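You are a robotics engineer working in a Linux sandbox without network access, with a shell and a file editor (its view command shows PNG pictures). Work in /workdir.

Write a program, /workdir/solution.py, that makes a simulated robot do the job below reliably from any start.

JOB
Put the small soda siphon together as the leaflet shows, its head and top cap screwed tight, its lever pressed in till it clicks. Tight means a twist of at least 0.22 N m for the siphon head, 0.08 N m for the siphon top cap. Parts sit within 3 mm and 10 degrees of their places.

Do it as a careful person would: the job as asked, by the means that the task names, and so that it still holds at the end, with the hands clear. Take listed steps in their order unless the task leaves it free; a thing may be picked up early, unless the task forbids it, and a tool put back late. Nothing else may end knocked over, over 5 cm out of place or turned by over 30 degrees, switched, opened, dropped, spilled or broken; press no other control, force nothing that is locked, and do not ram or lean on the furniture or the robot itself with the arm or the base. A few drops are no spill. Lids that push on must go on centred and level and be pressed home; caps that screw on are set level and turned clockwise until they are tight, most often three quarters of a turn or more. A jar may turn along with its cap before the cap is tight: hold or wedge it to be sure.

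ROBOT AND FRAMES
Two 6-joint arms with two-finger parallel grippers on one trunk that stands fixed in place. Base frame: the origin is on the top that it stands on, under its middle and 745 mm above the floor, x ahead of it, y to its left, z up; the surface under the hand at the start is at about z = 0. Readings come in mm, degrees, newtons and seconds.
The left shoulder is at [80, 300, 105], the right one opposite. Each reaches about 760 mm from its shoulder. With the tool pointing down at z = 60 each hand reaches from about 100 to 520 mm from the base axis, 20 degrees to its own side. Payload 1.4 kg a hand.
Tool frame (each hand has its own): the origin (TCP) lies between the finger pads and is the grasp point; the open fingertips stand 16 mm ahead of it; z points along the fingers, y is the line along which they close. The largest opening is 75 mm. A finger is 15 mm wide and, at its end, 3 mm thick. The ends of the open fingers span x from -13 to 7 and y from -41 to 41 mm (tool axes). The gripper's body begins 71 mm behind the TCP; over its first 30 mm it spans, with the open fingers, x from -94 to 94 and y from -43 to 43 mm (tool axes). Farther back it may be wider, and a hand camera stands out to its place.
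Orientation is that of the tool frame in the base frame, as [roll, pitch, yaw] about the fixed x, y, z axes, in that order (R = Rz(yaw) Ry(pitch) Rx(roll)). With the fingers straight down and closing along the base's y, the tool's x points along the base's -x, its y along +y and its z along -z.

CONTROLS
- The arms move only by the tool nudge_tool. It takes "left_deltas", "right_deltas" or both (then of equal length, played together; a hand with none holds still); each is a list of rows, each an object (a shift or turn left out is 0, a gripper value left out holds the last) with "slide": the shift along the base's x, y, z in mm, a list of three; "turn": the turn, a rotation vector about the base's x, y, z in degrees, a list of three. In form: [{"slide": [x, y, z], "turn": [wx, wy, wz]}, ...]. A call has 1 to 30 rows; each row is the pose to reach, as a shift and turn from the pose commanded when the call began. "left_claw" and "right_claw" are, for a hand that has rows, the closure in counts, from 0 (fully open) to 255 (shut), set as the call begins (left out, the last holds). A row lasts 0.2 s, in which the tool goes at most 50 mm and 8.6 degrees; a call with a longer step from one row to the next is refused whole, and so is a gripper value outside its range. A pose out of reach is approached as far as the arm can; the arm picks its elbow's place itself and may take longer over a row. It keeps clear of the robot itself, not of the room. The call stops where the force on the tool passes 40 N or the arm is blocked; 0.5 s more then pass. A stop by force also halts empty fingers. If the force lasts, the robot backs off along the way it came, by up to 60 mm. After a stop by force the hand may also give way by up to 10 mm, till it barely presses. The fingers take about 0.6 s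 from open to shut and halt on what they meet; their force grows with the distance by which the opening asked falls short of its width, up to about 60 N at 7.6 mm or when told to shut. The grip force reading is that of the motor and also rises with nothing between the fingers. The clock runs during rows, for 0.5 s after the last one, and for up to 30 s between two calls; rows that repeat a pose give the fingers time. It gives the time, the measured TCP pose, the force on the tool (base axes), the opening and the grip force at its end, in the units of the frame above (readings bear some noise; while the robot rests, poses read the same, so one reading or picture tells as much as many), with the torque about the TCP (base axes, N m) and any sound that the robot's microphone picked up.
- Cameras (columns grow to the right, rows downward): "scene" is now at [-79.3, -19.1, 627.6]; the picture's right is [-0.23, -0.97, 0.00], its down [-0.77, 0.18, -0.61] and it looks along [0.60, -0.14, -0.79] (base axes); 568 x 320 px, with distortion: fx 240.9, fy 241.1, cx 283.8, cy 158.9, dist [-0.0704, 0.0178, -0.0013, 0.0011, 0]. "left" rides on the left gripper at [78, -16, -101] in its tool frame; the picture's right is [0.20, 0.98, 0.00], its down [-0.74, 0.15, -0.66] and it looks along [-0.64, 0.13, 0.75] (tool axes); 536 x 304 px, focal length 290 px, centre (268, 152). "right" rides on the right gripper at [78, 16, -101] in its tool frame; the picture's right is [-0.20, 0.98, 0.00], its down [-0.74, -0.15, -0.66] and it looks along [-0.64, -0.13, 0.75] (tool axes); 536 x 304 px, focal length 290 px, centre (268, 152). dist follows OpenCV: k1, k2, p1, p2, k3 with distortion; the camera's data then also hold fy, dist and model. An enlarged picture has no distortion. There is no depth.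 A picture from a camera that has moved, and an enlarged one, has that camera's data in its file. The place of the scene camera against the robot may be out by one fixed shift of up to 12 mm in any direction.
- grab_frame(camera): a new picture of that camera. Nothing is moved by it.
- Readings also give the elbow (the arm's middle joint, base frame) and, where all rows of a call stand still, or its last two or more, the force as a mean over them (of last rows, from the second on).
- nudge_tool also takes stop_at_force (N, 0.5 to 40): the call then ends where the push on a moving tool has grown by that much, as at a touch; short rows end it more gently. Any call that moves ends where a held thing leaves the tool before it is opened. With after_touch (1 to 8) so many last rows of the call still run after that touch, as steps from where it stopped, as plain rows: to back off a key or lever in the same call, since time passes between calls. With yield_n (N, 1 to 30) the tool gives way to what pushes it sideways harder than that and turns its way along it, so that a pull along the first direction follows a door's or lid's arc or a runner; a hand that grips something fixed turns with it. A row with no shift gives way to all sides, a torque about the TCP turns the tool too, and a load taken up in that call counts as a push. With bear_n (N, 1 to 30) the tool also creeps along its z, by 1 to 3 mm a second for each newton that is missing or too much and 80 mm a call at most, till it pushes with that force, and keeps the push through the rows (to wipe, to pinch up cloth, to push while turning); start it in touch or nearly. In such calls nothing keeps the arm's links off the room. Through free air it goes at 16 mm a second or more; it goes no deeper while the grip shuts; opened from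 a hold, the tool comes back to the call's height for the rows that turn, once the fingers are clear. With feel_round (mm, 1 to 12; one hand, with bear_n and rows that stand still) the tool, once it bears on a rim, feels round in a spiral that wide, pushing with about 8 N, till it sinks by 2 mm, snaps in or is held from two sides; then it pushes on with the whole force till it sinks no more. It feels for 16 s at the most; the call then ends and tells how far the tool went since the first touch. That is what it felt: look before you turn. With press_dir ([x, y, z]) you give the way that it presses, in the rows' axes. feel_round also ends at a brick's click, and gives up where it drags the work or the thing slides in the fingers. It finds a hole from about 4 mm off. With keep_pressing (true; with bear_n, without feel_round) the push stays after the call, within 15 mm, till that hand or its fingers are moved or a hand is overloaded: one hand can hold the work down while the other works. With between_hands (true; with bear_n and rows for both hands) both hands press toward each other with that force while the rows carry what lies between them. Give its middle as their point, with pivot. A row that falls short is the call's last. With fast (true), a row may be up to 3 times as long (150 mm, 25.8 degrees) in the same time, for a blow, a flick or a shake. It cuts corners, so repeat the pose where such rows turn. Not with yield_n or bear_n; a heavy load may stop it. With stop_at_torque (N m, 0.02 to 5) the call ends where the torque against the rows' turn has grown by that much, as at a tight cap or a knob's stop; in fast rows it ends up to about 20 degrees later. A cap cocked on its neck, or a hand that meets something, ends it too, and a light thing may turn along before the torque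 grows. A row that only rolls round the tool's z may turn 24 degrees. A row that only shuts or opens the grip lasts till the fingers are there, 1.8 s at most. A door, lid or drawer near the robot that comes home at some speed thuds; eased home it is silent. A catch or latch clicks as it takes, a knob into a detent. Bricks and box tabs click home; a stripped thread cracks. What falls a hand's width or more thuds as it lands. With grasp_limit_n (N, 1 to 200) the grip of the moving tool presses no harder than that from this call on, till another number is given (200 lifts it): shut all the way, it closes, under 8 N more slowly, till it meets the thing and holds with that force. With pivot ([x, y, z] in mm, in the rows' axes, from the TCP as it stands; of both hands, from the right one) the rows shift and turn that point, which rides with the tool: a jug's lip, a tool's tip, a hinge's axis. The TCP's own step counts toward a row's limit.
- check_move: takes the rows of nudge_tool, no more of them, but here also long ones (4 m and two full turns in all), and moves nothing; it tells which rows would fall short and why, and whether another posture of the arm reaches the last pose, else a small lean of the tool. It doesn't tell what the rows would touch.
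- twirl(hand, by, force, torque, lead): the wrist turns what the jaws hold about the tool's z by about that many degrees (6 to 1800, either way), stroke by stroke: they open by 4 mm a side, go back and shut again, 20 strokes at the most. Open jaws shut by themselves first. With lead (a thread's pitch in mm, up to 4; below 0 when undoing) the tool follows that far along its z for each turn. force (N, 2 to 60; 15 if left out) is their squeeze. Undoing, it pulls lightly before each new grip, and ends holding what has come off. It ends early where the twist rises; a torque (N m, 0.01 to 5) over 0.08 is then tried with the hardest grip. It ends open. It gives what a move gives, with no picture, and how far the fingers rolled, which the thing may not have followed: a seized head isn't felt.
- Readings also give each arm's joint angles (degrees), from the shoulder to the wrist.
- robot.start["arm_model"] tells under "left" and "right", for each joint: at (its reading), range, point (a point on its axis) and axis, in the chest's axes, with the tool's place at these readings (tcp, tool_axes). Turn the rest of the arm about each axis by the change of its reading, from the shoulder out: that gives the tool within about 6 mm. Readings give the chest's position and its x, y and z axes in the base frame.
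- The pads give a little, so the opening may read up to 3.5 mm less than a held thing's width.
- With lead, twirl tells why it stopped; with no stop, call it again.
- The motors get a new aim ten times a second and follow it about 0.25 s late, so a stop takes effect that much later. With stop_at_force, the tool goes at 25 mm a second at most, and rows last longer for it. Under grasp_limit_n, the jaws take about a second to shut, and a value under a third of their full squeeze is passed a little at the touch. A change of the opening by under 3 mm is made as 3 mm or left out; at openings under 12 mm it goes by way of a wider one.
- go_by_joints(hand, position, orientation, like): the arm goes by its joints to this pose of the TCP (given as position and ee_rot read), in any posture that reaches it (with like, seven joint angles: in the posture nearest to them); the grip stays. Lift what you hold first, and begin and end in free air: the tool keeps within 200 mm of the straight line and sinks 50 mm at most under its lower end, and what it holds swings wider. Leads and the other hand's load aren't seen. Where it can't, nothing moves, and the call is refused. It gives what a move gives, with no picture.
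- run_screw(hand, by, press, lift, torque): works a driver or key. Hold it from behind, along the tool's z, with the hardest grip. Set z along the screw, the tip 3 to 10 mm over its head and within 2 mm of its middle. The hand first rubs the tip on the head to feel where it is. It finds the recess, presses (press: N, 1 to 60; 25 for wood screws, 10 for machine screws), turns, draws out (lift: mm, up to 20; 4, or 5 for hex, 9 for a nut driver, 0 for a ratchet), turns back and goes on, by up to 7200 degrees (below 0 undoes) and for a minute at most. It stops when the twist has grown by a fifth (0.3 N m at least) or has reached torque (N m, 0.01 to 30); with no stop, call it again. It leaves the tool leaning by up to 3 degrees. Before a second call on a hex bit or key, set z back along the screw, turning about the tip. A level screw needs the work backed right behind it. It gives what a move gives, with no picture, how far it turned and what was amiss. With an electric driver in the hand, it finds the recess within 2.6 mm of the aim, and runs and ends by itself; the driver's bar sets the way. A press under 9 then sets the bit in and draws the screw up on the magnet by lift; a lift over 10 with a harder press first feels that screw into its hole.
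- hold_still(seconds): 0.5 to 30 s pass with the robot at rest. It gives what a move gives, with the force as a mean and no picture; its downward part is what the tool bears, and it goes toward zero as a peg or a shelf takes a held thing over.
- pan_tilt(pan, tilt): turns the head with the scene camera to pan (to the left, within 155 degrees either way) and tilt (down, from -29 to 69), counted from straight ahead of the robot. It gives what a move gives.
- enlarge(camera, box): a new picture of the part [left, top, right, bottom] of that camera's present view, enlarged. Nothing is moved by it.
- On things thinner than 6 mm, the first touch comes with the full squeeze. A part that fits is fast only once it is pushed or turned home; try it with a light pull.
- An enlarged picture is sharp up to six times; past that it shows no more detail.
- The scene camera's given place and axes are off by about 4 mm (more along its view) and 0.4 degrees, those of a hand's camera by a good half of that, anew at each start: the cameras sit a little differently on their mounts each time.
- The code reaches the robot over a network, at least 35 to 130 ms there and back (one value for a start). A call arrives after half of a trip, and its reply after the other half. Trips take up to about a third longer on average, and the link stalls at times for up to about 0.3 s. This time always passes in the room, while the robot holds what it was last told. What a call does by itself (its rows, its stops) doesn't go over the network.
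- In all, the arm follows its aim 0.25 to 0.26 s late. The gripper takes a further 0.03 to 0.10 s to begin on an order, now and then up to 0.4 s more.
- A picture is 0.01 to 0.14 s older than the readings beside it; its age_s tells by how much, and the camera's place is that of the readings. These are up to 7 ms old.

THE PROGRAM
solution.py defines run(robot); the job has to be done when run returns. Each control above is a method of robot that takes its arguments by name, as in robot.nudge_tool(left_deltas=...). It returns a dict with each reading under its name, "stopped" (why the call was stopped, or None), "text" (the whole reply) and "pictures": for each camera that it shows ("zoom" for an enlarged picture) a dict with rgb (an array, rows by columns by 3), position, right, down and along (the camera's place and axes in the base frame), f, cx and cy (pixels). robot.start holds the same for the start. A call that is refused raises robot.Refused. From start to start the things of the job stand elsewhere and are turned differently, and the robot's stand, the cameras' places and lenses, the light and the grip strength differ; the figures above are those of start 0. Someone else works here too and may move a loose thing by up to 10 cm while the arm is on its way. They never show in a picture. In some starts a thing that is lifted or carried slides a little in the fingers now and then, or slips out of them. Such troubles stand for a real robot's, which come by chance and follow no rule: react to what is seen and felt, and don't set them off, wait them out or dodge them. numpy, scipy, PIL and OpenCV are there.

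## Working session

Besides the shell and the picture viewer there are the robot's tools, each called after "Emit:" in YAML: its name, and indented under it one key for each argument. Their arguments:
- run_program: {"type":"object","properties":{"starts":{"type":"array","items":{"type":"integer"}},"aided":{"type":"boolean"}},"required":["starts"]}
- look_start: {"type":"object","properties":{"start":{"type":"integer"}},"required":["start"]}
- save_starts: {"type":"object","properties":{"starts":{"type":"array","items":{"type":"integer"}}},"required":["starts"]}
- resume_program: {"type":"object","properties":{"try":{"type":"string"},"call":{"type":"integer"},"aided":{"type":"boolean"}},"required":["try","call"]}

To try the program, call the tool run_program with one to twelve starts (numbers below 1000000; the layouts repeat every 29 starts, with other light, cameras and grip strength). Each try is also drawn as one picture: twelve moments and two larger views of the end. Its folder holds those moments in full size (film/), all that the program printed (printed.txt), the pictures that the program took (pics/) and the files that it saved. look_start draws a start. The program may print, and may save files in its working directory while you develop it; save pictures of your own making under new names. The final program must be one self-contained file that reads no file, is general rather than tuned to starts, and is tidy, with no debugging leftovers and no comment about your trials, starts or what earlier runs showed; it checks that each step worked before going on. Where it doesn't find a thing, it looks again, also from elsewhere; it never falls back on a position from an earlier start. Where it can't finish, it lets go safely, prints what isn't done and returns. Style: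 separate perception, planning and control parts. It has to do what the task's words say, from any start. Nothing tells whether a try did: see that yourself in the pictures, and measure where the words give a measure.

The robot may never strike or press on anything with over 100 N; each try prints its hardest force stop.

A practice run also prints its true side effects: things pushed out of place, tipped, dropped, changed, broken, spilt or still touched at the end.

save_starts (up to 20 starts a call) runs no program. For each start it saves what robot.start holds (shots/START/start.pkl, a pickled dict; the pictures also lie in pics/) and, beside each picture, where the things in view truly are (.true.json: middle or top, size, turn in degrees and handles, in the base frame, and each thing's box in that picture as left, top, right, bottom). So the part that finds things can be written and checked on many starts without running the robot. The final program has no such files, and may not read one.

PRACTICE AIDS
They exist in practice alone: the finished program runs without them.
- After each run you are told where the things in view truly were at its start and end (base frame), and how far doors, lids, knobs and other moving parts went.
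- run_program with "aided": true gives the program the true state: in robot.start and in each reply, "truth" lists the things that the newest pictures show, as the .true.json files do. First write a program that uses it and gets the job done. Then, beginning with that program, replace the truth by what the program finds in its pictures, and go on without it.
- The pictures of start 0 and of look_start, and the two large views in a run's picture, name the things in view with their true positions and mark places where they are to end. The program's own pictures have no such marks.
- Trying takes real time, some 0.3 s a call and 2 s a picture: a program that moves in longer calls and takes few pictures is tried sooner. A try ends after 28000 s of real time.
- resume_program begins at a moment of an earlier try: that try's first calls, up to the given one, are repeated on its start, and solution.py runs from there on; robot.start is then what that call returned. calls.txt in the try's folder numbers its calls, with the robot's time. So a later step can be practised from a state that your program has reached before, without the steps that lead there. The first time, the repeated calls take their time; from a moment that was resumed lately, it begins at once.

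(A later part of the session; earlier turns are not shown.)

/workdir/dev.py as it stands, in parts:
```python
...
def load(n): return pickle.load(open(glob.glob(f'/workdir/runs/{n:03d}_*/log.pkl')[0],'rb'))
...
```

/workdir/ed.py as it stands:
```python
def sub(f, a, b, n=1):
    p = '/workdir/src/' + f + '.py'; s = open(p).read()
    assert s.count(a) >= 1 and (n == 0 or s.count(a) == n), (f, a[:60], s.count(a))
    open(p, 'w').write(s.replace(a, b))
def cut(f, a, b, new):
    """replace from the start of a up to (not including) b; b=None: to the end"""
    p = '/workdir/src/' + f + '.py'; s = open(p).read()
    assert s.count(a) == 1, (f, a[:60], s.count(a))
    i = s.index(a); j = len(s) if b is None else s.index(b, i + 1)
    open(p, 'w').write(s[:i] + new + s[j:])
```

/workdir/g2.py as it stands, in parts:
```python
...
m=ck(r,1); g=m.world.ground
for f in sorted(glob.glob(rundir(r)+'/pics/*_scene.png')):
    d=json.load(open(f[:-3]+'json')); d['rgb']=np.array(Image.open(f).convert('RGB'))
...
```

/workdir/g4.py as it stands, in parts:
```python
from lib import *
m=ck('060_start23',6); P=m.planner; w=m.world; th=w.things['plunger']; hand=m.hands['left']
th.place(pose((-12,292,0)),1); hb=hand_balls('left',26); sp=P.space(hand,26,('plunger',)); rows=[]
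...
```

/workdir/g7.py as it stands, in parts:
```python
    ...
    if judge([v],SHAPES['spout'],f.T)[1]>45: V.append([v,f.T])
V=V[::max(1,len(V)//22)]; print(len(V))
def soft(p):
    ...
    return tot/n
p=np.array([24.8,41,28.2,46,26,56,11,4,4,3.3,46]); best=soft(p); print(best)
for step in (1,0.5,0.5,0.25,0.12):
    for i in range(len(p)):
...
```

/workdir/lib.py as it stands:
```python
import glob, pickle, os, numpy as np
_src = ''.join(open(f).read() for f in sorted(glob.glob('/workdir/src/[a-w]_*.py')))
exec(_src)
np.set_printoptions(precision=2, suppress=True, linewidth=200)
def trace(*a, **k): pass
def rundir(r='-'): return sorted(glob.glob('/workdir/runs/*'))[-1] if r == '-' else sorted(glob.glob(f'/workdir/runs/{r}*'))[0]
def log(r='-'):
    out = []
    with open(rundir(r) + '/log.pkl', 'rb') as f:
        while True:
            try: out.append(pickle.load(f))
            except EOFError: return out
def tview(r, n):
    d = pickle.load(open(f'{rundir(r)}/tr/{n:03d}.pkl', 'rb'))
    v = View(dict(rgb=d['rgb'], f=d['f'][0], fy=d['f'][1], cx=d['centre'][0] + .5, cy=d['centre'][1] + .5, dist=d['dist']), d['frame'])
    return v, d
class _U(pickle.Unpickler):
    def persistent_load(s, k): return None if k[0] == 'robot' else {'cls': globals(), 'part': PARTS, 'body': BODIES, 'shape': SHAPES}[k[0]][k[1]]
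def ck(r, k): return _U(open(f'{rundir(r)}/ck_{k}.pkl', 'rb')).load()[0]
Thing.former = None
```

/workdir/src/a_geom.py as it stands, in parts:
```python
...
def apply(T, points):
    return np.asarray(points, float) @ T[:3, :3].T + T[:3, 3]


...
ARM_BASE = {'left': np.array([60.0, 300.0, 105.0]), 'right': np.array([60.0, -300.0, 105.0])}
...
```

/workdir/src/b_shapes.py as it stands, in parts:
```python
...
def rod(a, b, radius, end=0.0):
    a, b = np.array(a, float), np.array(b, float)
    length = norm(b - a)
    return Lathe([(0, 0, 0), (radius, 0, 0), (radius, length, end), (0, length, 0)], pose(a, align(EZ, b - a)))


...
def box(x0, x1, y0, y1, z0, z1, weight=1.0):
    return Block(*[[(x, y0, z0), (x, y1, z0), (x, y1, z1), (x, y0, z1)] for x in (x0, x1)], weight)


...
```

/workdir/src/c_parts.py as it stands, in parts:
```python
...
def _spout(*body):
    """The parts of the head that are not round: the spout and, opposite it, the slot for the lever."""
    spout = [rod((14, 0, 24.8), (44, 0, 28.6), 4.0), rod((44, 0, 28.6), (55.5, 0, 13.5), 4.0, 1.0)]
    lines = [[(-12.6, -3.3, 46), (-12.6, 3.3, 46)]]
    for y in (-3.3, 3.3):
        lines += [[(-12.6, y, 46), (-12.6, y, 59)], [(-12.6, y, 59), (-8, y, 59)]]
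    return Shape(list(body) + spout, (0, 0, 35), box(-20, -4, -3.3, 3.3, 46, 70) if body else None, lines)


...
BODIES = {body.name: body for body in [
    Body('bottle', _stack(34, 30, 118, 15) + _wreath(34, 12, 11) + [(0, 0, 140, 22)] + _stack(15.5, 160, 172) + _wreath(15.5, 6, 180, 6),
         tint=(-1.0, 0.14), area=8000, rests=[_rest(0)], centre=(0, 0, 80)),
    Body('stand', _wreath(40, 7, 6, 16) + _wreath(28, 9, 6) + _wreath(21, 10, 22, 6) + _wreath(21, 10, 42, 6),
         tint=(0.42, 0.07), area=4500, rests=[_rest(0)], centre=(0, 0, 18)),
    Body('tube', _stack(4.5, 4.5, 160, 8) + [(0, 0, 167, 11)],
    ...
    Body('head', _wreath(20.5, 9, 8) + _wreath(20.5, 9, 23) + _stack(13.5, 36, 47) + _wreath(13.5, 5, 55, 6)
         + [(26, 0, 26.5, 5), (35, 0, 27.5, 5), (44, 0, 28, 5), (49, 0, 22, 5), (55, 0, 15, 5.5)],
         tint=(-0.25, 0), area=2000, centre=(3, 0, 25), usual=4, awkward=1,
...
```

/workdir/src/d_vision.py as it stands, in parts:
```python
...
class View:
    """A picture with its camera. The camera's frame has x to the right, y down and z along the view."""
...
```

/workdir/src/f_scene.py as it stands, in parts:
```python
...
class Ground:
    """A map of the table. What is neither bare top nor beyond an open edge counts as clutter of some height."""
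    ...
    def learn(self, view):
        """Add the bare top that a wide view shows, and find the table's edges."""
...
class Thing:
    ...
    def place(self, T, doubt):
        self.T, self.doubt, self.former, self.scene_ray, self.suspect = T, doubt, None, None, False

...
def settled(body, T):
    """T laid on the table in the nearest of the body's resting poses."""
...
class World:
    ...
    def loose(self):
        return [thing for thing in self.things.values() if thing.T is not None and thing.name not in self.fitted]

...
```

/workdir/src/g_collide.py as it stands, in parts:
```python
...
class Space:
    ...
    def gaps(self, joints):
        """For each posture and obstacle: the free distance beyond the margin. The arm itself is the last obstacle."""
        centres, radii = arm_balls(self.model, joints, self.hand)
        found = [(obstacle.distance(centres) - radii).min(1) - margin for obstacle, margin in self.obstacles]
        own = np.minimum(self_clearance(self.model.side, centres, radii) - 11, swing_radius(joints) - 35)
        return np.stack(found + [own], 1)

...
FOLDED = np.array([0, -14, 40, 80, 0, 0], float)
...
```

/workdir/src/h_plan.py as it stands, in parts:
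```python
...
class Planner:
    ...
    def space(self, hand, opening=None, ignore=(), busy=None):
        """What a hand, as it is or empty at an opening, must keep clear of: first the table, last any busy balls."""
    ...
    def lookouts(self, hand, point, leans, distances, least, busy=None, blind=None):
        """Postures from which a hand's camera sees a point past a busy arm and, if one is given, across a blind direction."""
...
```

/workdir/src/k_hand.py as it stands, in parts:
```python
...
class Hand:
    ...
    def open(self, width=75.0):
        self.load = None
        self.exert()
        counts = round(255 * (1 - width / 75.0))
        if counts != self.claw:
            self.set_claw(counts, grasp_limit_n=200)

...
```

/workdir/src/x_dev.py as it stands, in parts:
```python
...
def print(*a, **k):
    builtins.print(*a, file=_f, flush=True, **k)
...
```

View /workdir/tmp/a.png

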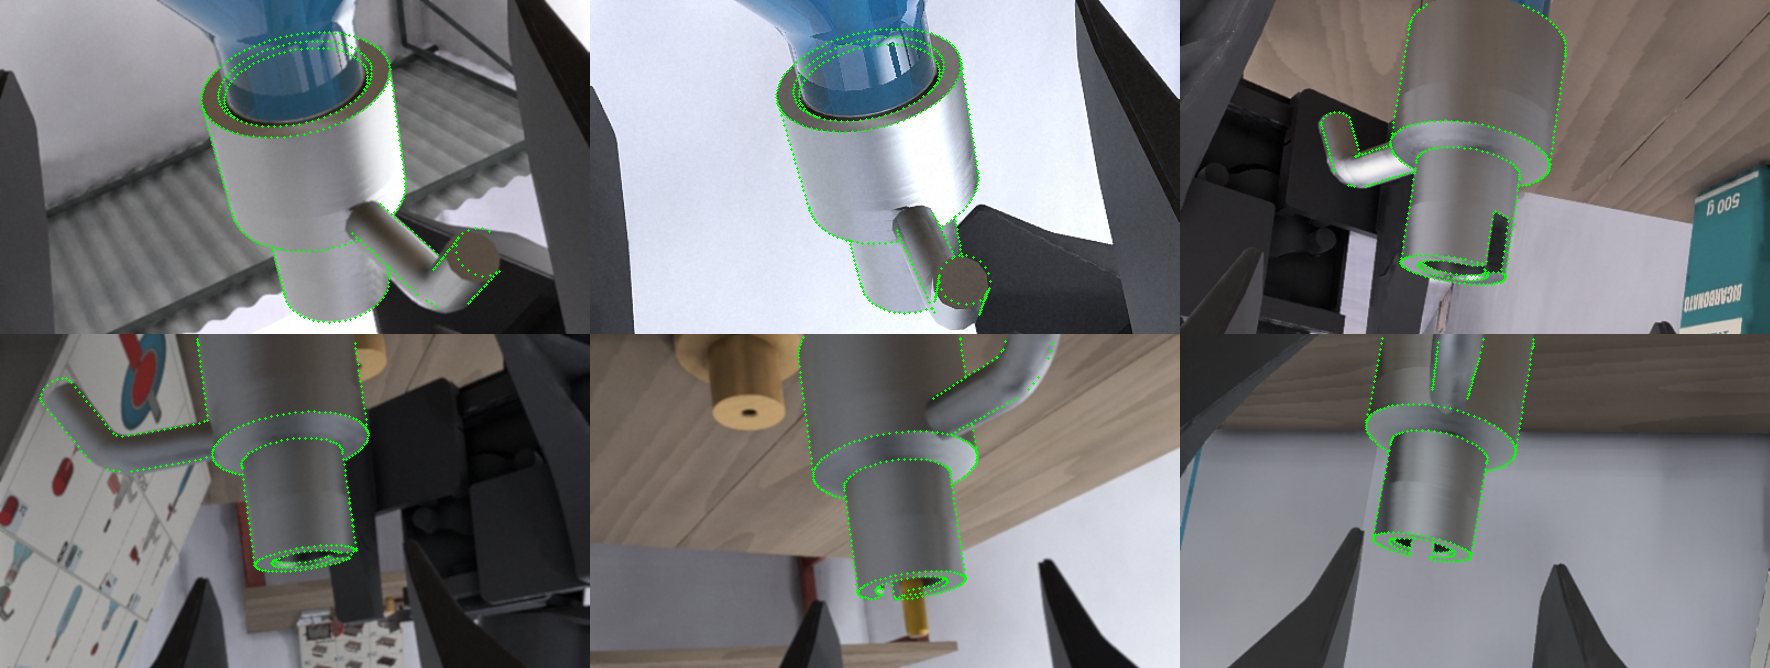

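```bash
cd /workdir && sed -i 's/p=np.array(\[24.8,41,28.2,46,26,56,11,4,4,3.3,46\])/p=np.array([25.4,41.5,28.2,46,27,55.8,11,4.45,4.45,3.1,45.8])/; s/for step in (1,0.5,0.5,0.25,0.12)/for step in (0.5,0.25,0.25,0.12,0.25,0.12,0.5,0.12,0.06)/; s/V=V\[::max(1,len(V)\/\/22)\]/V=V[:]/' g7.py && python3 g7.py
```

```text
50
0.44879587146720246
0.5 [26.4 41.  28.7 45.  26.5 55.3 12.5  4.6  4.3  3.1 45.8] 0.5511200106806383
0.25 [25.65 41.   28.7  45.75 26.75 55.05 12.    4.6   4.53  3.1  45.8 ] 0.6170655232847293
0.25 [25.65 41.25 28.7  46.   26.75 55.05 12.    4.68  4.6   3.1  46.05] 0.6420580979873961
0.12 [25.53 41.25 28.7  46.12 26.63 55.05 12.    4.68  4.6   3.1  45.93] 0.6500018251206838
0.25 [25.53 41.25 28.7  46.12 26.88 55.05 12.    4.68  4.6   3.1  45.93] 0.6524372384267709
0.12 [25.41 41.25 28.7  46.12 26.76 55.05 12.12  4.68  4.6   3.1  45.93] 0.6603122470270942
0.5 [25.41 41.25 28.7  46.12 26.76 55.05 12.12  4.68  4.6   3.1  45.93] 0.6628452064737099
0.12 [25.41 41.25 28.58 46.24 26.76 55.05 12.12  4.68  4.6   3.1  45.93] 0.6662076807066629
0.06 [25.53 41.25 28.58 46.24 26.7  55.05 12.12  4.68  4.62  3.1  45.93] 0.6681135353061527
```

```bash
cd /workdir && cat > e1.py <<'E'
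from ed import *
sub('c_parts', """    spout = [rod((14, 0, 24.8), (44, 0, 28.6), 4.0), rod((44, 0, 28.6), (55.5, 0, 13.5), 4.0, 1.0)]
    lines = [[(-12.6, -3.3, 46), (-12.6, 3.3, 46)]]
    for y in (-3.3, 3.3):
""", """    course = [(14, 0, 25.5), (41.25, 0, 28.6), (46.25, 0, 26.7), (55.05, 0, 12.1)]
    spout = [rod(a, b, 4.65, end) for a, b, end in zip(course, course[1:], (0, 0, 1))]
    lines = [[(-12.6, -3.1, 46), (-12.6, 3.1, 46)]]
    for y in (-3.1, 3.1):
""")
sub('c_parts', "box(-20, -4, -3.3, 3.3, 46, 70)", "box(-20, -4, -3.1, 3.1, 46, 70)")
sub('c_parts', "(49, 0, 22, 5), (55, 0, 15, 5.5)]", "(49, 0, 22, 5), (53.5, 0, 14.5, 5.5)]")
E
python3 e1.py; cat > g8.py <<'E'
from lib import *
import json
from PIL import Image
m=ck('060_start23',1); w=m.world; w.ground=g=Ground(); P=m.planner
for f in sorted(glob.glob(rundir('060_start27')+'/pics/*_scene.png'))[:2]:
    d=json.load(open(f[:-3]+'json')); d['rgb']=np.array(Image.open(f).convert('RGB')); g.learn(View(d))
for n,k in dict(bottle=3,stand=4,tube=5,head=6,cap=7,lever=8,plunger=9,spring=10).items(): w.things[n].place(settled(BODIES[n],tview('060_start27',k)[1]['poses'][0]),18)
w.things['seal'].T=None
print(g.walls)
for th in w.loose():
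    if th.standing: print(th.name,[[len(P.lookouts(h,apply(th.T,th.shape.middle),(10,25,40),(270,330),l)) for l in (45,35,25)] for h in m.hands.values()])
print(P.space(m.hands['left'],75).gaps(FOLDED).round())
mp=np.dstack([g.bare*120+g.top*60,(g.room>0)*120,(g.room<=0)*150]).astype(np.uint8)[::-1,::-1]
mp=cv2.resize(mp,None,fx=2,fy=2,interpolation=cv2.INTER_NEAREST)
def px(p): return (int((370-1-(p[1]+900)/5)*2),int((290-1-(p[0]+300)/5)*2))
for t in m.world.loose(): cv2.circle(mp,px(t.centre),5,(255,255,255),-1); cv2.putText(mp,t.name,px(t.centre),0,0.4,(255,255,255))
for b in ARM_BASE.values(): cv2.circle(mp,px(b),20,(0,0,0),2)
cv2.imwrite('tmp/a.png',mp)
E
python3 g8.py
```

```text
[array([ -1.  ,  -0.02,   0.  , 584.51])]
bottle [[0, 0, 0], [0, 0, 0]]
stand [[0, 1, 7], [0, 0, 0]]
tube [[0, 0, 0], [0, 0, 0]]
cap [[0, 0, 0], [14, 14, 16]]
lever [[10, 13, 14], [19, 21, 21]]
plunger [[0, 0, 0], [2, 3, 3]]
spring [[14, 20, 21], [20, 20, 21]]
[[117.  68. 509.  57. 454. 229. 215. 267. 156. 261. 249. 155. 130. 187.  92. 224.  46.]]
```

View /workdir/tmp/a.png

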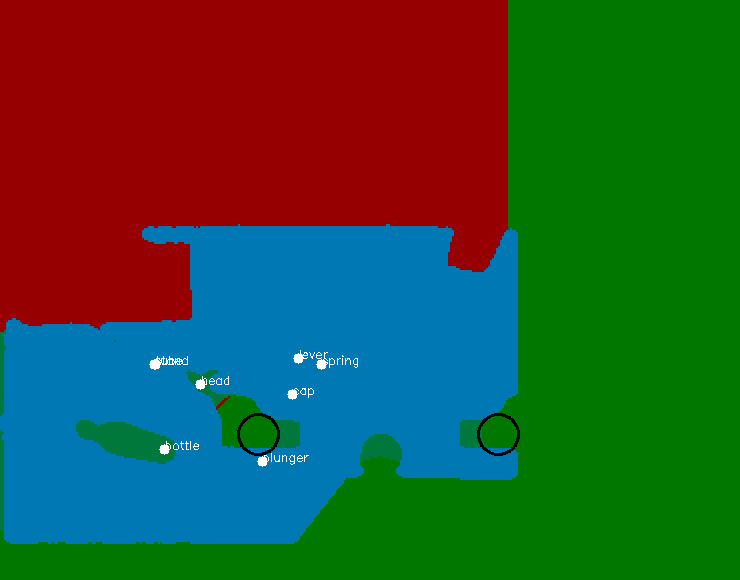

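```bash
cd /workdir && ls && wc -l src/*.py && cat build.sh && cat ed.py && cat lib.py
```

```text
__pycache__
bak
build.sh
cov.py
cov.sh
dev.py
e1.py
ed.py
exp.py
exp_off.py
g1.py
g2.py
g3.py
g4.py
g5.py
g6.py
g7.py
g8.py
last.sh
lg.py
lib.py
m1.py
m10.py
m11.py
m12.py
m2.py
m3.py
m4.py
m5.py
m6.py
m7.py
m8.py
m9.py
m9b.py
mont.py
o.sh
off.py
pics
pl.py
pl2.py
plot.py
runs
shots
solution.py
src
start0
sv.py
sv2.py
sv3.py
t1.py
t2.py
t3.py
t4.py
t5.py
t6.py
t7.py
t8.py
tmp
tr.py
v1.py
v2.py
v3.py
v4.py
   205 src/a_geom.py
   191 src/b_shapes.py
   156 src/c_parts.py
   276 src/d_vision.py
   113 src/e_calib.py
   168 src/f_scene.py
   228 src/f_sight.py
   134 src/f_survey.py
   202 src/g_collide.py
   334 src/h_plan.py
   239 src/k_hand.py
   268 src/m_moves.py
   243 src/n_siphon.py
   266 src/p_job.py
    87 src/x_dev.py
  3110 total
cd /workdir; cat src/[a-w]_*.py src/x_dev.py exp.py > solution.py; python3 -m py_compile solution.py
def sub(f, a, b, n=1):
    p = '/workdir/src/' + f + '.py'; s = open(p).read()
    assert s.count(a) >= 1 and (n == 0 or s.count(a) == n), (f, a[:60], s.count(a))
    open(p, 'w').write(s.replace(a, b))
def cut(f, a, b, new):
    """replace from the start of a up to (not including) b; b=None: to the end"""
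    p = '/workdir/src/' + f + '.py'; s = open(p).read()
    assert s.count(a) == 1, (f, a[:60], s.count(a))
    i = s.index(a); j = len(s) if b is None else s.index(b, i + 1)
    open(p, 'w').write(s[:i] + new + s[j:])
import glob, pickle, os, numpy as np
_src = ''.join(open(f).read() for f in sorted(glob.glob('/workdir/src/[a-w]_*.py')))
exec(_src)
np.set_printoptions(precision=2, suppress=True, linewidth=200)
def trace(*a, **k): pass
def rundir(r='-'): return sorted(glob.glob('/workdir/runs/*'))[-1] if r == '-' else sorted(glob.glob(f'/workdir/runs/{r}*'))[0]
def log(r='-'):
    out = []
    with open(rundir(r) + '/log.pkl', 'rb') as f:
        while True:
            try: out.append(pickle.load(f))
            except EOFError: return out
def tview(r, n):
    d = pickle.load(open(f'{rundir(r)}/tr/{n:03d}.pkl', 'rb'))
    v = View(dict(rgb=d['rgb'], f=d['f'][0], fy=d['f'][1], cx=d['centre'][0] + .5, cy=d['centre'][1] + .5, dist=d['dist']), d['frame'])
    return v, d
class _U(pickle.Unpickler):
    def persistent_load(s, k): return None if k[0] == 'robot' else {'cls': globals(), 'part': PARTS, 'body': BODIES, 'shape': SHAPES}[k[0]][k[1]]
def ck(r, k): return _U(open(f'{rundir(r)}/ck_{k}.pkl', 'rb')).load()[0]
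Thing.former = None
```

```bash
cd /workdir && cat src/f_scene.py
```

```text
# =====================================================================================
# Perception: what is known of the table and the things on it
# =====================================================================================

def disc(radius):
    return cv2.getStructuringElement(cv2.MORPH_ELLIPSE, (2 * radius + 1, 2 * radius + 1))


class Ground:
    """A map of the table. What is neither bare top nor beyond an open edge counts as clutter of some height."""

    CELL, CORNER, SIZE = 5.0, np.array([-300.0, -900.0]), (290, 370)
    CLUTTER_HEIGHT = 300.0

    def __init__(self):
        cells = np.stack(np.meshgrid(*map(np.arange, self.SIZE), indexing='ij'), -1)
        self.points = np.dstack([self.CORNER + self.CELL * cells, np.zeros(self.SIZE)])
        self.ahead = (np.abs(self.points[..., 0] - 270) < 130) & (np.abs(self.points[..., 1]) < 200)
        self.bare = np.zeros(self.SIZE, bool)
        self.top, self.inset, self.room, self.walls = None, None, None, []

    def lookup(self, grid, points):
        cells = np.moveaxis((np.asarray(points)[..., :2] - self.CORNER) / self.CELL, -1, 0)
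        return ndimage.map_coordinates(grid, cells.reshape(2, -1), order=1, mode='nearest').reshape(cells.shape[1:])

    def distance(self, p):
        return np.maximum(self.lookup(self.room, p), p[..., 2] - self.CLUTTER_HEIGHT)

    def _signed(self, mask):
        return self.CELL * (ndimage.distance_transform_edt(mask) - ndimage.distance_transform_edt(~mask))

    def learn(self, view):
        """Add the bare top that a wide view shows, and find the table's edges."""
        seen = view.holds(view.project(self.points))
        warmth = view.sample(view.tints(0.8), self.points)[..., 0]
        warm = seen & (warmth > np.median(warmth[seen & self.ahead]) - 0.12)
        labels, _ = ndimage.label(cv2.morphologyEx(warm.astype(np.uint8), cv2.MORPH_OPEN, disc(3)))
        self.bare |= labels == 1 + np.argmax(np.bincount(labels[self.ahead], minlength=2)[1:])
        closed = cv2.morphologyEx(self.bare.astype(np.uint8), cv2.MORPH_CLOSE, disc(10))
        self.top = self.bare | (cv2.erode(closed, disc(5)) > 0)
        self.inset = self._signed(np.pad(self.top[1:-1, 1:-1], 1))
        free = self.top | (self.points[..., 0] < 40)
        for base in ARM_BASE.values():
            free |= np.linalg.norm(self.points[..., :2] - base[:2], axis=2) < 120
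        self.walls = []
        for plane, shade in self._edges(np.where(seen, view.sample(view.tone(0.8), self.points)[..., 0], np.nan)):
            if shade < -0.22:
                self.walls.append(plane)
            else:
                free |= self.points @ plane[:3] + plane[3] < 25
        self.room = self._signed(free)

    def _edges(self, brightness):
        """The table's long straight edges as planes that face inward, each with the shade beyond it, which shows a wall."""
        hull = cv2.approxPolyDP(cv2.convexHull(np.argwhere(self.bare).astype(np.int32)), 2.5, True)[:, 0]
        corners = np.c_[self.CORNER + self.CELL * hull, np.zeros(len(hull))]
        for a, b in zip(corners, np.roll(corners, 1, 0)):
            inward = unit(cross(EZ, b - a))
            inward *= np.sign(inward @ (corners.mean(0) - a))
            points = a + _spaced(norm(b - a), 10)[:, None] * (b - a)
            points = points[self.lookup(self.bare.astype(float), points + 20 * inward) > 0.5]
            shade = self.lookup(brightness, points - 15 * inward) - self.lookup(brightness, points - 70 * inward)
            if np.isfinite(shade).sum() >= 28:
                yield np.append(inward, -inward @ a), np.nanmedian(shade)


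class Thing:
    """A thing as last seen: its pose T on the table, or in_hand in the tool's frame, and how far off that may be.
    It is dim while a find awaits a close look, suspect if it may be gone, and tumbled if it may lie any way up.
    While it is lost, the arms still keep clear of its former pose."""

    def __init__(self, body):
        self.body, self.name, self.shape, self.part = body, body.name, body.shape, PARTS.get(body.name)
        self.T = self.former = self.in_hand = self.landmark = self.scene_ray = None
        self.doubt, self.decoys = 0.0, []
        self.dim = self.suspect = self.tumbled = self.oriented = False

    @property
    def standing(self):
        return self.T[2, 2] > 0.98

    @property
    def centre(self):
        return apply(self.T, self.body.centre)

    def place(self, T, doubt):
        self.T, self.doubt, self.former, self.scene_ray, self.suspect = T, doubt, None, None, False

    def lose(self):
        if self.dim and self.T is not None:
            self.decoys.append(self.centre)
        else:
            self.former = self.T
        self.T = self.landmark = self.scene_ray = None
        self.shape, self.suspect, self.oriented, self.tumbled = self.body.shape, False, False, True


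def settled(body, T):
    """T laid on the table in the nearest of the body's resting poses."""
    if body.round:
        rest = min(body.rests, key=lambda rest: abs(rest[2, 2] - T[2, 2]))
        up = rest[2, :3] if abs(rest[2, 2]) > 0.99 else rot_z(heading(T[2, :3]) - heading(rest[2, :3])) @ rest[2, :3]
    else:
        rest = max(body.rests, key=lambda rest: rest[2, :3] @ T[2, :3])
        up = rest[2, :3]
    centre = apply(T, body.centre)
    return shifted(turned(T, align(T[:3, :3] @ up, EZ), centre), EZ * (apply(rest, body.centre) - centre)[2])


class World:
    """The table, the things, and the parts that have been fitted, each with its pose on the bottle."""

    def __init__(self):
        self.ground = Ground()
        self.things = {name: Thing(body) for name, body in BODIES.items()}
        self.bottle = self.things['bottle']
        self.fitted = {}

    def loose(self):
        return [thing for thing in self.things.values() if thing.T is not None and thing.name not in self.fitted]

    def obstacles(self, ignore=()):
        """The balls of each thing on the table, lost ones too, with a margin for the doubt about its place."""
        poses = [(thing, thing.former if thing.T is None else thing.T) for thing in self.things.values() if thing.name not in ignore]
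        return [(moved_balls(T, self.own_balls(thing)), thing.doubt / 3) for thing, T in poses if T is not None]

    def supposing(self, name, T):
        """A copy to plan in, with one thing elsewhere."""
        twin = copy.copy(self)
        twin.things = {key: copy.copy(thing) for key, thing in self.things.items()}
        twin.bottle = twin.things['bottle']
        twin.things[name].place(T, 2.0)
        return twin

    def fit(self, thing, T):
        """Take down that a part sits on the siphon at about a pose. The bottle's own x follows the spout."""
        if thing.name == 'head':
            self.bottle.T = pose(self.bottle.T[:3, 3], rot_z(heading(T[:3, 0])))
        thing.T = thing.former = thing.landmark = thing.scene_ray = None
        spin = 180 if thing.name == 'lever' else heading(T[:3, 0]) - heading(self.bottle.T[:3, 0])
        self.fitted[thing.name] = pose((0, 0, max(T[2, 3], thing.part.seat)), rot_z(spin))

    def unfit(self, thing):
        del self.fitted[thing.name]
        thing.lose()

    def members(self):
        return {'bottle': np.eye(4), **self.fitted}

    def siphon_shape(self, without=None):
        """The siphon as it looks now, with only those edges whose places are certain."""
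        hidden = [without] + [name for cover, names in COVERED.items() if cover in self.fitted for name in names]
        shown = {name: T for name, T in self.members().items() if name not in hidden}
        covers = [(SHAPES[hull], shown.pop(name)) for name, hull in WITH_PLAY.items() if name in shown]
        members = [(SHAPES['hub' if name == 'head' and not self.bottle.oriented else name], T) for name, T in shown.items()]
        top = max(T[2, 3] + BODIES[name].balls[:, 2].max() for name, T in shown.items() if name != 'plunger')
        return Group(members, covers, (0, 0, top - 3))

    def own_balls(self, thing):
        """The balls that cover a thing, in its own frame. The bottle has those of its parts, too."""
        if thing is self.bottle:
            return np.vstack([moved_balls(T, BODIES[name].balls) for name, T in self.members().items()])
        return thing.body.balls

    def balls_of(self, thing):
        return moved_balls(thing.T, self.own_balls(thing))
```

```bash
cd /workdir && cat src/p_job.py
```

```text
# =====================================================================================
# The job
# =====================================================================================

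class Job:
    """The steps of the leaflet. Each starts from what is known of the table, so that it can be tried again."""

    TRIES = 8

    def __init__(self, robot):
        self.mover = Mover(robot)
        self.link, self.world, self.hands = self.mover.link, self.mover.world, self.mover.hands
        self.eyes, self.planner, self.survey = self.mover.eyes, self.mover.planner, Survey(self.mover.eyes)
        self.steps = [('look at the table', self.prepare), ('stand the bottle between the arms', self.site_bottle)]
        for name in ORDER:
            self.steps.append((f'put the {name} in place', functools.partial(self.fit, self.world.things[name])))
            if PARTS[name].pitch:
                self.steps.append((f'screw the {name} tight', functools.partial(self.screw, PARTS[name])))
        self.steps.append(('take the hands clear', self.clear))

    def run(self):
        while self.steps:
            title, step = self.steps[0]
            checkpoint(self, title)
            if not self.persist(step):
                with contextlib.suppress(Trouble):
                    self.clear()
                print('Not done: ' + '; '.join(title for title, _ in self.steps))
                return
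            self.steps.pop(0)
            self.mover.tried = []
        print('The siphon is put together.')

    def persist(self, step):
        for attempt in range(self.TRIES):
            try:
                if attempt:
                    self.recover()
                step()
                return True
            except Trouble as trouble:
                print(f'Trouble: {trouble}')
        return False

    # ---- finding things

    def missing(self):
        held = [hand.load for hand in self.hands.values()]
        return [thing for thing in self.world.things.values() if thing.T is None and thing.name not in self.world.fitted and thing not in held]

    def prepare(self):
        self.world.ground.learn(self.eyes.camera('scene'))
        for hand in self.hands.values():
            self.mover.rise(hand)
            if not self.eyes.measure_mount(hand):
                self.eyes.measure_mount(hand)
        for hand in self.hands.values():
            hand.travel([hand.joints, FOLDED])
        self.link.call('pan_tilt', pan=0, tilt=55)
        self.world.ground.learn(self.eyes.picture('scene'))
        self.survey.find('scene', self.missing(), closely=True)
        for hand in self.hands.values():
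            self.take_bearings(hand)
            self.mover.rest(hand)
        self.hunt(list(self.world.things.values()))

    def take_bearings(self, hand):
        """Learn where a hand truly is, by looking at standing things from two sides and from a safe distance."""
        marks = [thing for thing in self.world.loose() if thing.standing and thing.name not in ('tube', 'spring')]
        blind, looks = None, 0
        for thing in marks[:3] * 2:
            point = apply(thing.T, thing.shape.middle)
            for lookout in self.planner.lookouts(hand, point, (10, 25, 40), (270, 330), 25 if looks else 45, blind=blind)[:1]:
                self.mover.go(hand, lookout.plan)
                if self.eyes.sight(hand, thing):
                    blind, looks = heading(point - self.eyes.camera(hand.side).eye), looks + 1
                    near = sorted(marks, key=lambda mark: norm(mark.centre - hand.pose[:3, 3]))
                    list(itertools.islice((mark for mark in near if mark is not thing and self.eyes.glance(hand, mark)), 2))
            if looks == 2:
                return
        raise Trouble(f'the {hand.side} hand cannot take its bearings')

    def viewpoints(self):
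        """Cameras to search with, each brought into place when its turn comes, and whether to search closely."""
        for camera in ('scene',) + SIDES:
            yield camera, False
        for hand in self.hands.values():
            self.mover.rest(hand)
        yield 'scene', True
        for point in self.survey.hiding_places():
            lookouts = [option for hand in self.hands.values() if hand.load is None
                        for option in self.planner.lookouts(hand, point, (-15, 0, 15, 30), (300, 370), 30)]
            for _, hand, joints in best_first(lookouts)[:1]:
                hand.open()
                self.mover.go(hand, joints)
                yield hand.side, False

    def make_sure(self, thing):
        """Take a close look at a thing that has been found only dimly. Tells whether its place is known after that."""
        hand = self.mover.look_down_on(thing, self.hands.values()) if thing.T is not None and thing.dim else None
        if hand is not None:
            if thing.tumbled:
                self.survey.find(hand.side, [thing])
            if not self.eyes.sight(hand, thing):
                thing.lose()
        return thing.T is not None

    def hunt(self, things):
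        """Search for things from more and more places. Gives those that are still missing."""
        things = [thing for thing in things if not self.make_sure(thing)]
        for camera, closely in self.viewpoints() if things else ():
            self.survey.find(camera, things, closely)
            things = [thing for thing in things if not self.make_sure(thing)]
            if not things:
                break
        return things

    def check_table(self):
        """Find again whatever has gone from its place."""
        vanished = self.survey.vanished()
        gone = [thing for thing in self.world.loose() if thing.suspect or thing in vanished]
        print('  gone', [thing.name for thing in gone])
        for thing in gone:
            thing.lose()
        self.hunt([thing for thing in self.missing() if thing in gone])

    def recover(self):
        for hand in self.hands.values():
            hand.relax(keep_weight=True)
            if hand.load is not None:
                with contextlib.suppress(Trouble):
                    self.mover.check_load(hand)
        self.check_table()

    def need(self, *things):
        for thing in self.hunt([thing for thing in self.missing() if thing in things]):
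            raise Trouble(f'the {thing.name} cannot be found')

    def holder_of(self, thing):
        return next((hand for hand in self.hands.values() if hand.load is thing), None)

    # ---- the steps

    def site_bottle(self):
        bottle = self.world.bottle
        self.set_down_loads()
        self.need(bottle)
        site = self.planner.best_site()
        print('site', site, self.planner.site)
        if norm(site - self.planner.site) > 1:
            self.mover.carry_bottle(site)

    def set_down_loads(self):
        for hand in self.hands.values():
            if hand.load is not None:
                self.mover.lay_down(hand)

    def fit(self, thing):
        self.need(self.world.bottle)
        if thing.name not in self.world.fitted:
            self.put_in(thing)
        self.check_seat(thing)

    def put_in(self, thing):
        self.need(thing)
        hand = self.holder_of(thing) or self.fetch(thing)
        self.check_table()
        self.need(self.world.bottle)
        matings = self.planner.matings(hand, thing.part, thing.in_hand, [self.mover.find_slot()] if thing.name == 'lever' else None)
        matings = best_first(option._replace(merit=option.merit - self.mover.wariness(hand, option.plan[1])) for option in matings)
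        if not matings or matings[0].merit < -2:
            self.set_down_loads()
            self.mover.tried = []
            raise Trouble(f'the {thing.name} cannot be fitted as it is held')
        spin, tool = matings[0].plan
        self.mover.tried.append((hand, tool))
        mating = Mating(self.mover, hand, spin)
        mating.present()
        mating.insert()
        mating.let_go()

    def check_seat(self, thing):
        """Make sure that a part has stayed where it was put: by seeing it there, or else by finding it nowhere else."""
        guess = self.world.bottle.T @ self.world.fitted[thing.name]
        T = self.mover.find_seated(thing, guess)
        print('seated', thing.name, None if T is None else (T[:3, 3] - guess[:3, 3], np.degrees(T[:2, 2])))
        if T is None:
            self.world.unfit(thing)
            if not self.hunt([thing]) and not thing.dim:
                raise Trouble(f'the {thing.name} has fallen off the siphon')
            self.world.fit(thing, guess)
        elif T[2, 3] > guess[2, 3] + 2.8:
            raise Trouble(f'the {thing.name} sits too high')
        elif thing.part.pitch:
            self.world.fit(thing, T)

    def fetch(self, thing):
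        """Pick a part up, after whatever it takes to make that possible. Gives the hand."""
        def merit(spins):
            return max([option.merit for option in self.planner.picks(thing, spins)], default=-99)

        for _ in range(4):
            direct = merit(None) - 3 * len(self.mover.tried)
            if direct < 30 and any(option.merit > direct + 45 for option in self.planner.resettings(thing)):
                self.mover.reset(thing)
            if self.planner.picks(thing):
                break
            self.mover.turn_over(thing)
            self.need(thing)
        if thing.name == 'lever':
            slot, turns = self.mover.find_slot(), np.arange(0, 360, 10)
            merits = np.array([merit([slot - turn]) for turn in turns])
            steady = ndimage.minimum_filter1d(merits, 3, mode='wrap') - turns / 60
            print('lever merits', merits.round())
            if merits[0] < steady.max() - 4:
                self.turn_siphon(turns[np.argmax(steady)])
                self.mover.find_slot()
        return self.mover.pick(thing, lambda: self.planner.picks(thing, [slot_heading(self.world)] if thing.name == 'lever' else None))[0]

    def turn_siphon(self, angle):
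        """Turn the whole siphon clockwise by its tight head."""
        head = PARTS['head']
        yaws, hand = max(((self.planner.sweeps(hand, head)[0], hand) for hand in self.hands.values()), key=lambda way: len(way[0]))
        if len(yaws) < 6:
            raise Trouble('no hand can turn the siphon')
        spare = max(0, len(yaws) - 23) // 2
        goal = slot_heading(self.world) - angle
        with Turning(self.mover, hand, head, yaws[spare], yaws[-1 - spare]) as turning:
            for _ in range(10):
                turning.wind_back()
                self.mover.confirm(hand, self.world.bottle)
                left = (slot_heading(self.world) - goal + 20) % 360 - 20
                if left < 5:
                    return
                turning.stroke(min(left, turning.first - turning.last))

    def screw(self, part):
        self.need(self.world.bottle)
        ways = self.planner.screwings(part)
        if not ways:
            raise Trouble(f'there is no way to screw the {part.name} on')
        _, hand, (hold, first, last) = ways[0]
        holder, thing = self.mover.partner(hand), self.world.things[part.name]
        with self.mover.holding(holder, hold), Turning(self.mover, hand, part, first, last, holder) as turning:
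            firm = turning.tighten()
        if part.name == 'head':
            self.mover.find_slot()
        T = self.mover.find_seated(thing, self.world.bottle.T @ self.world.fitted[part.name])
        if T is None:
            raise Trouble(f'the {part.name} cannot be seen on the siphon')
        print('screwed', T[:3, 3], heading(T[:3, 0]))
        self.world.fit(thing, T)
        if not firm or T[2, 3] > part.seat + 2.2:
            raise Trouble(f'the {part.name} is not tight')
        self.world.fit(thing, pose(rotation=T[:3, :3]))

    def clear(self):
        self.set_down_loads()
        for hand in self.hands.values():
            self.mover.rest(hand)


def run(robot):
    Job(robot).run()
```

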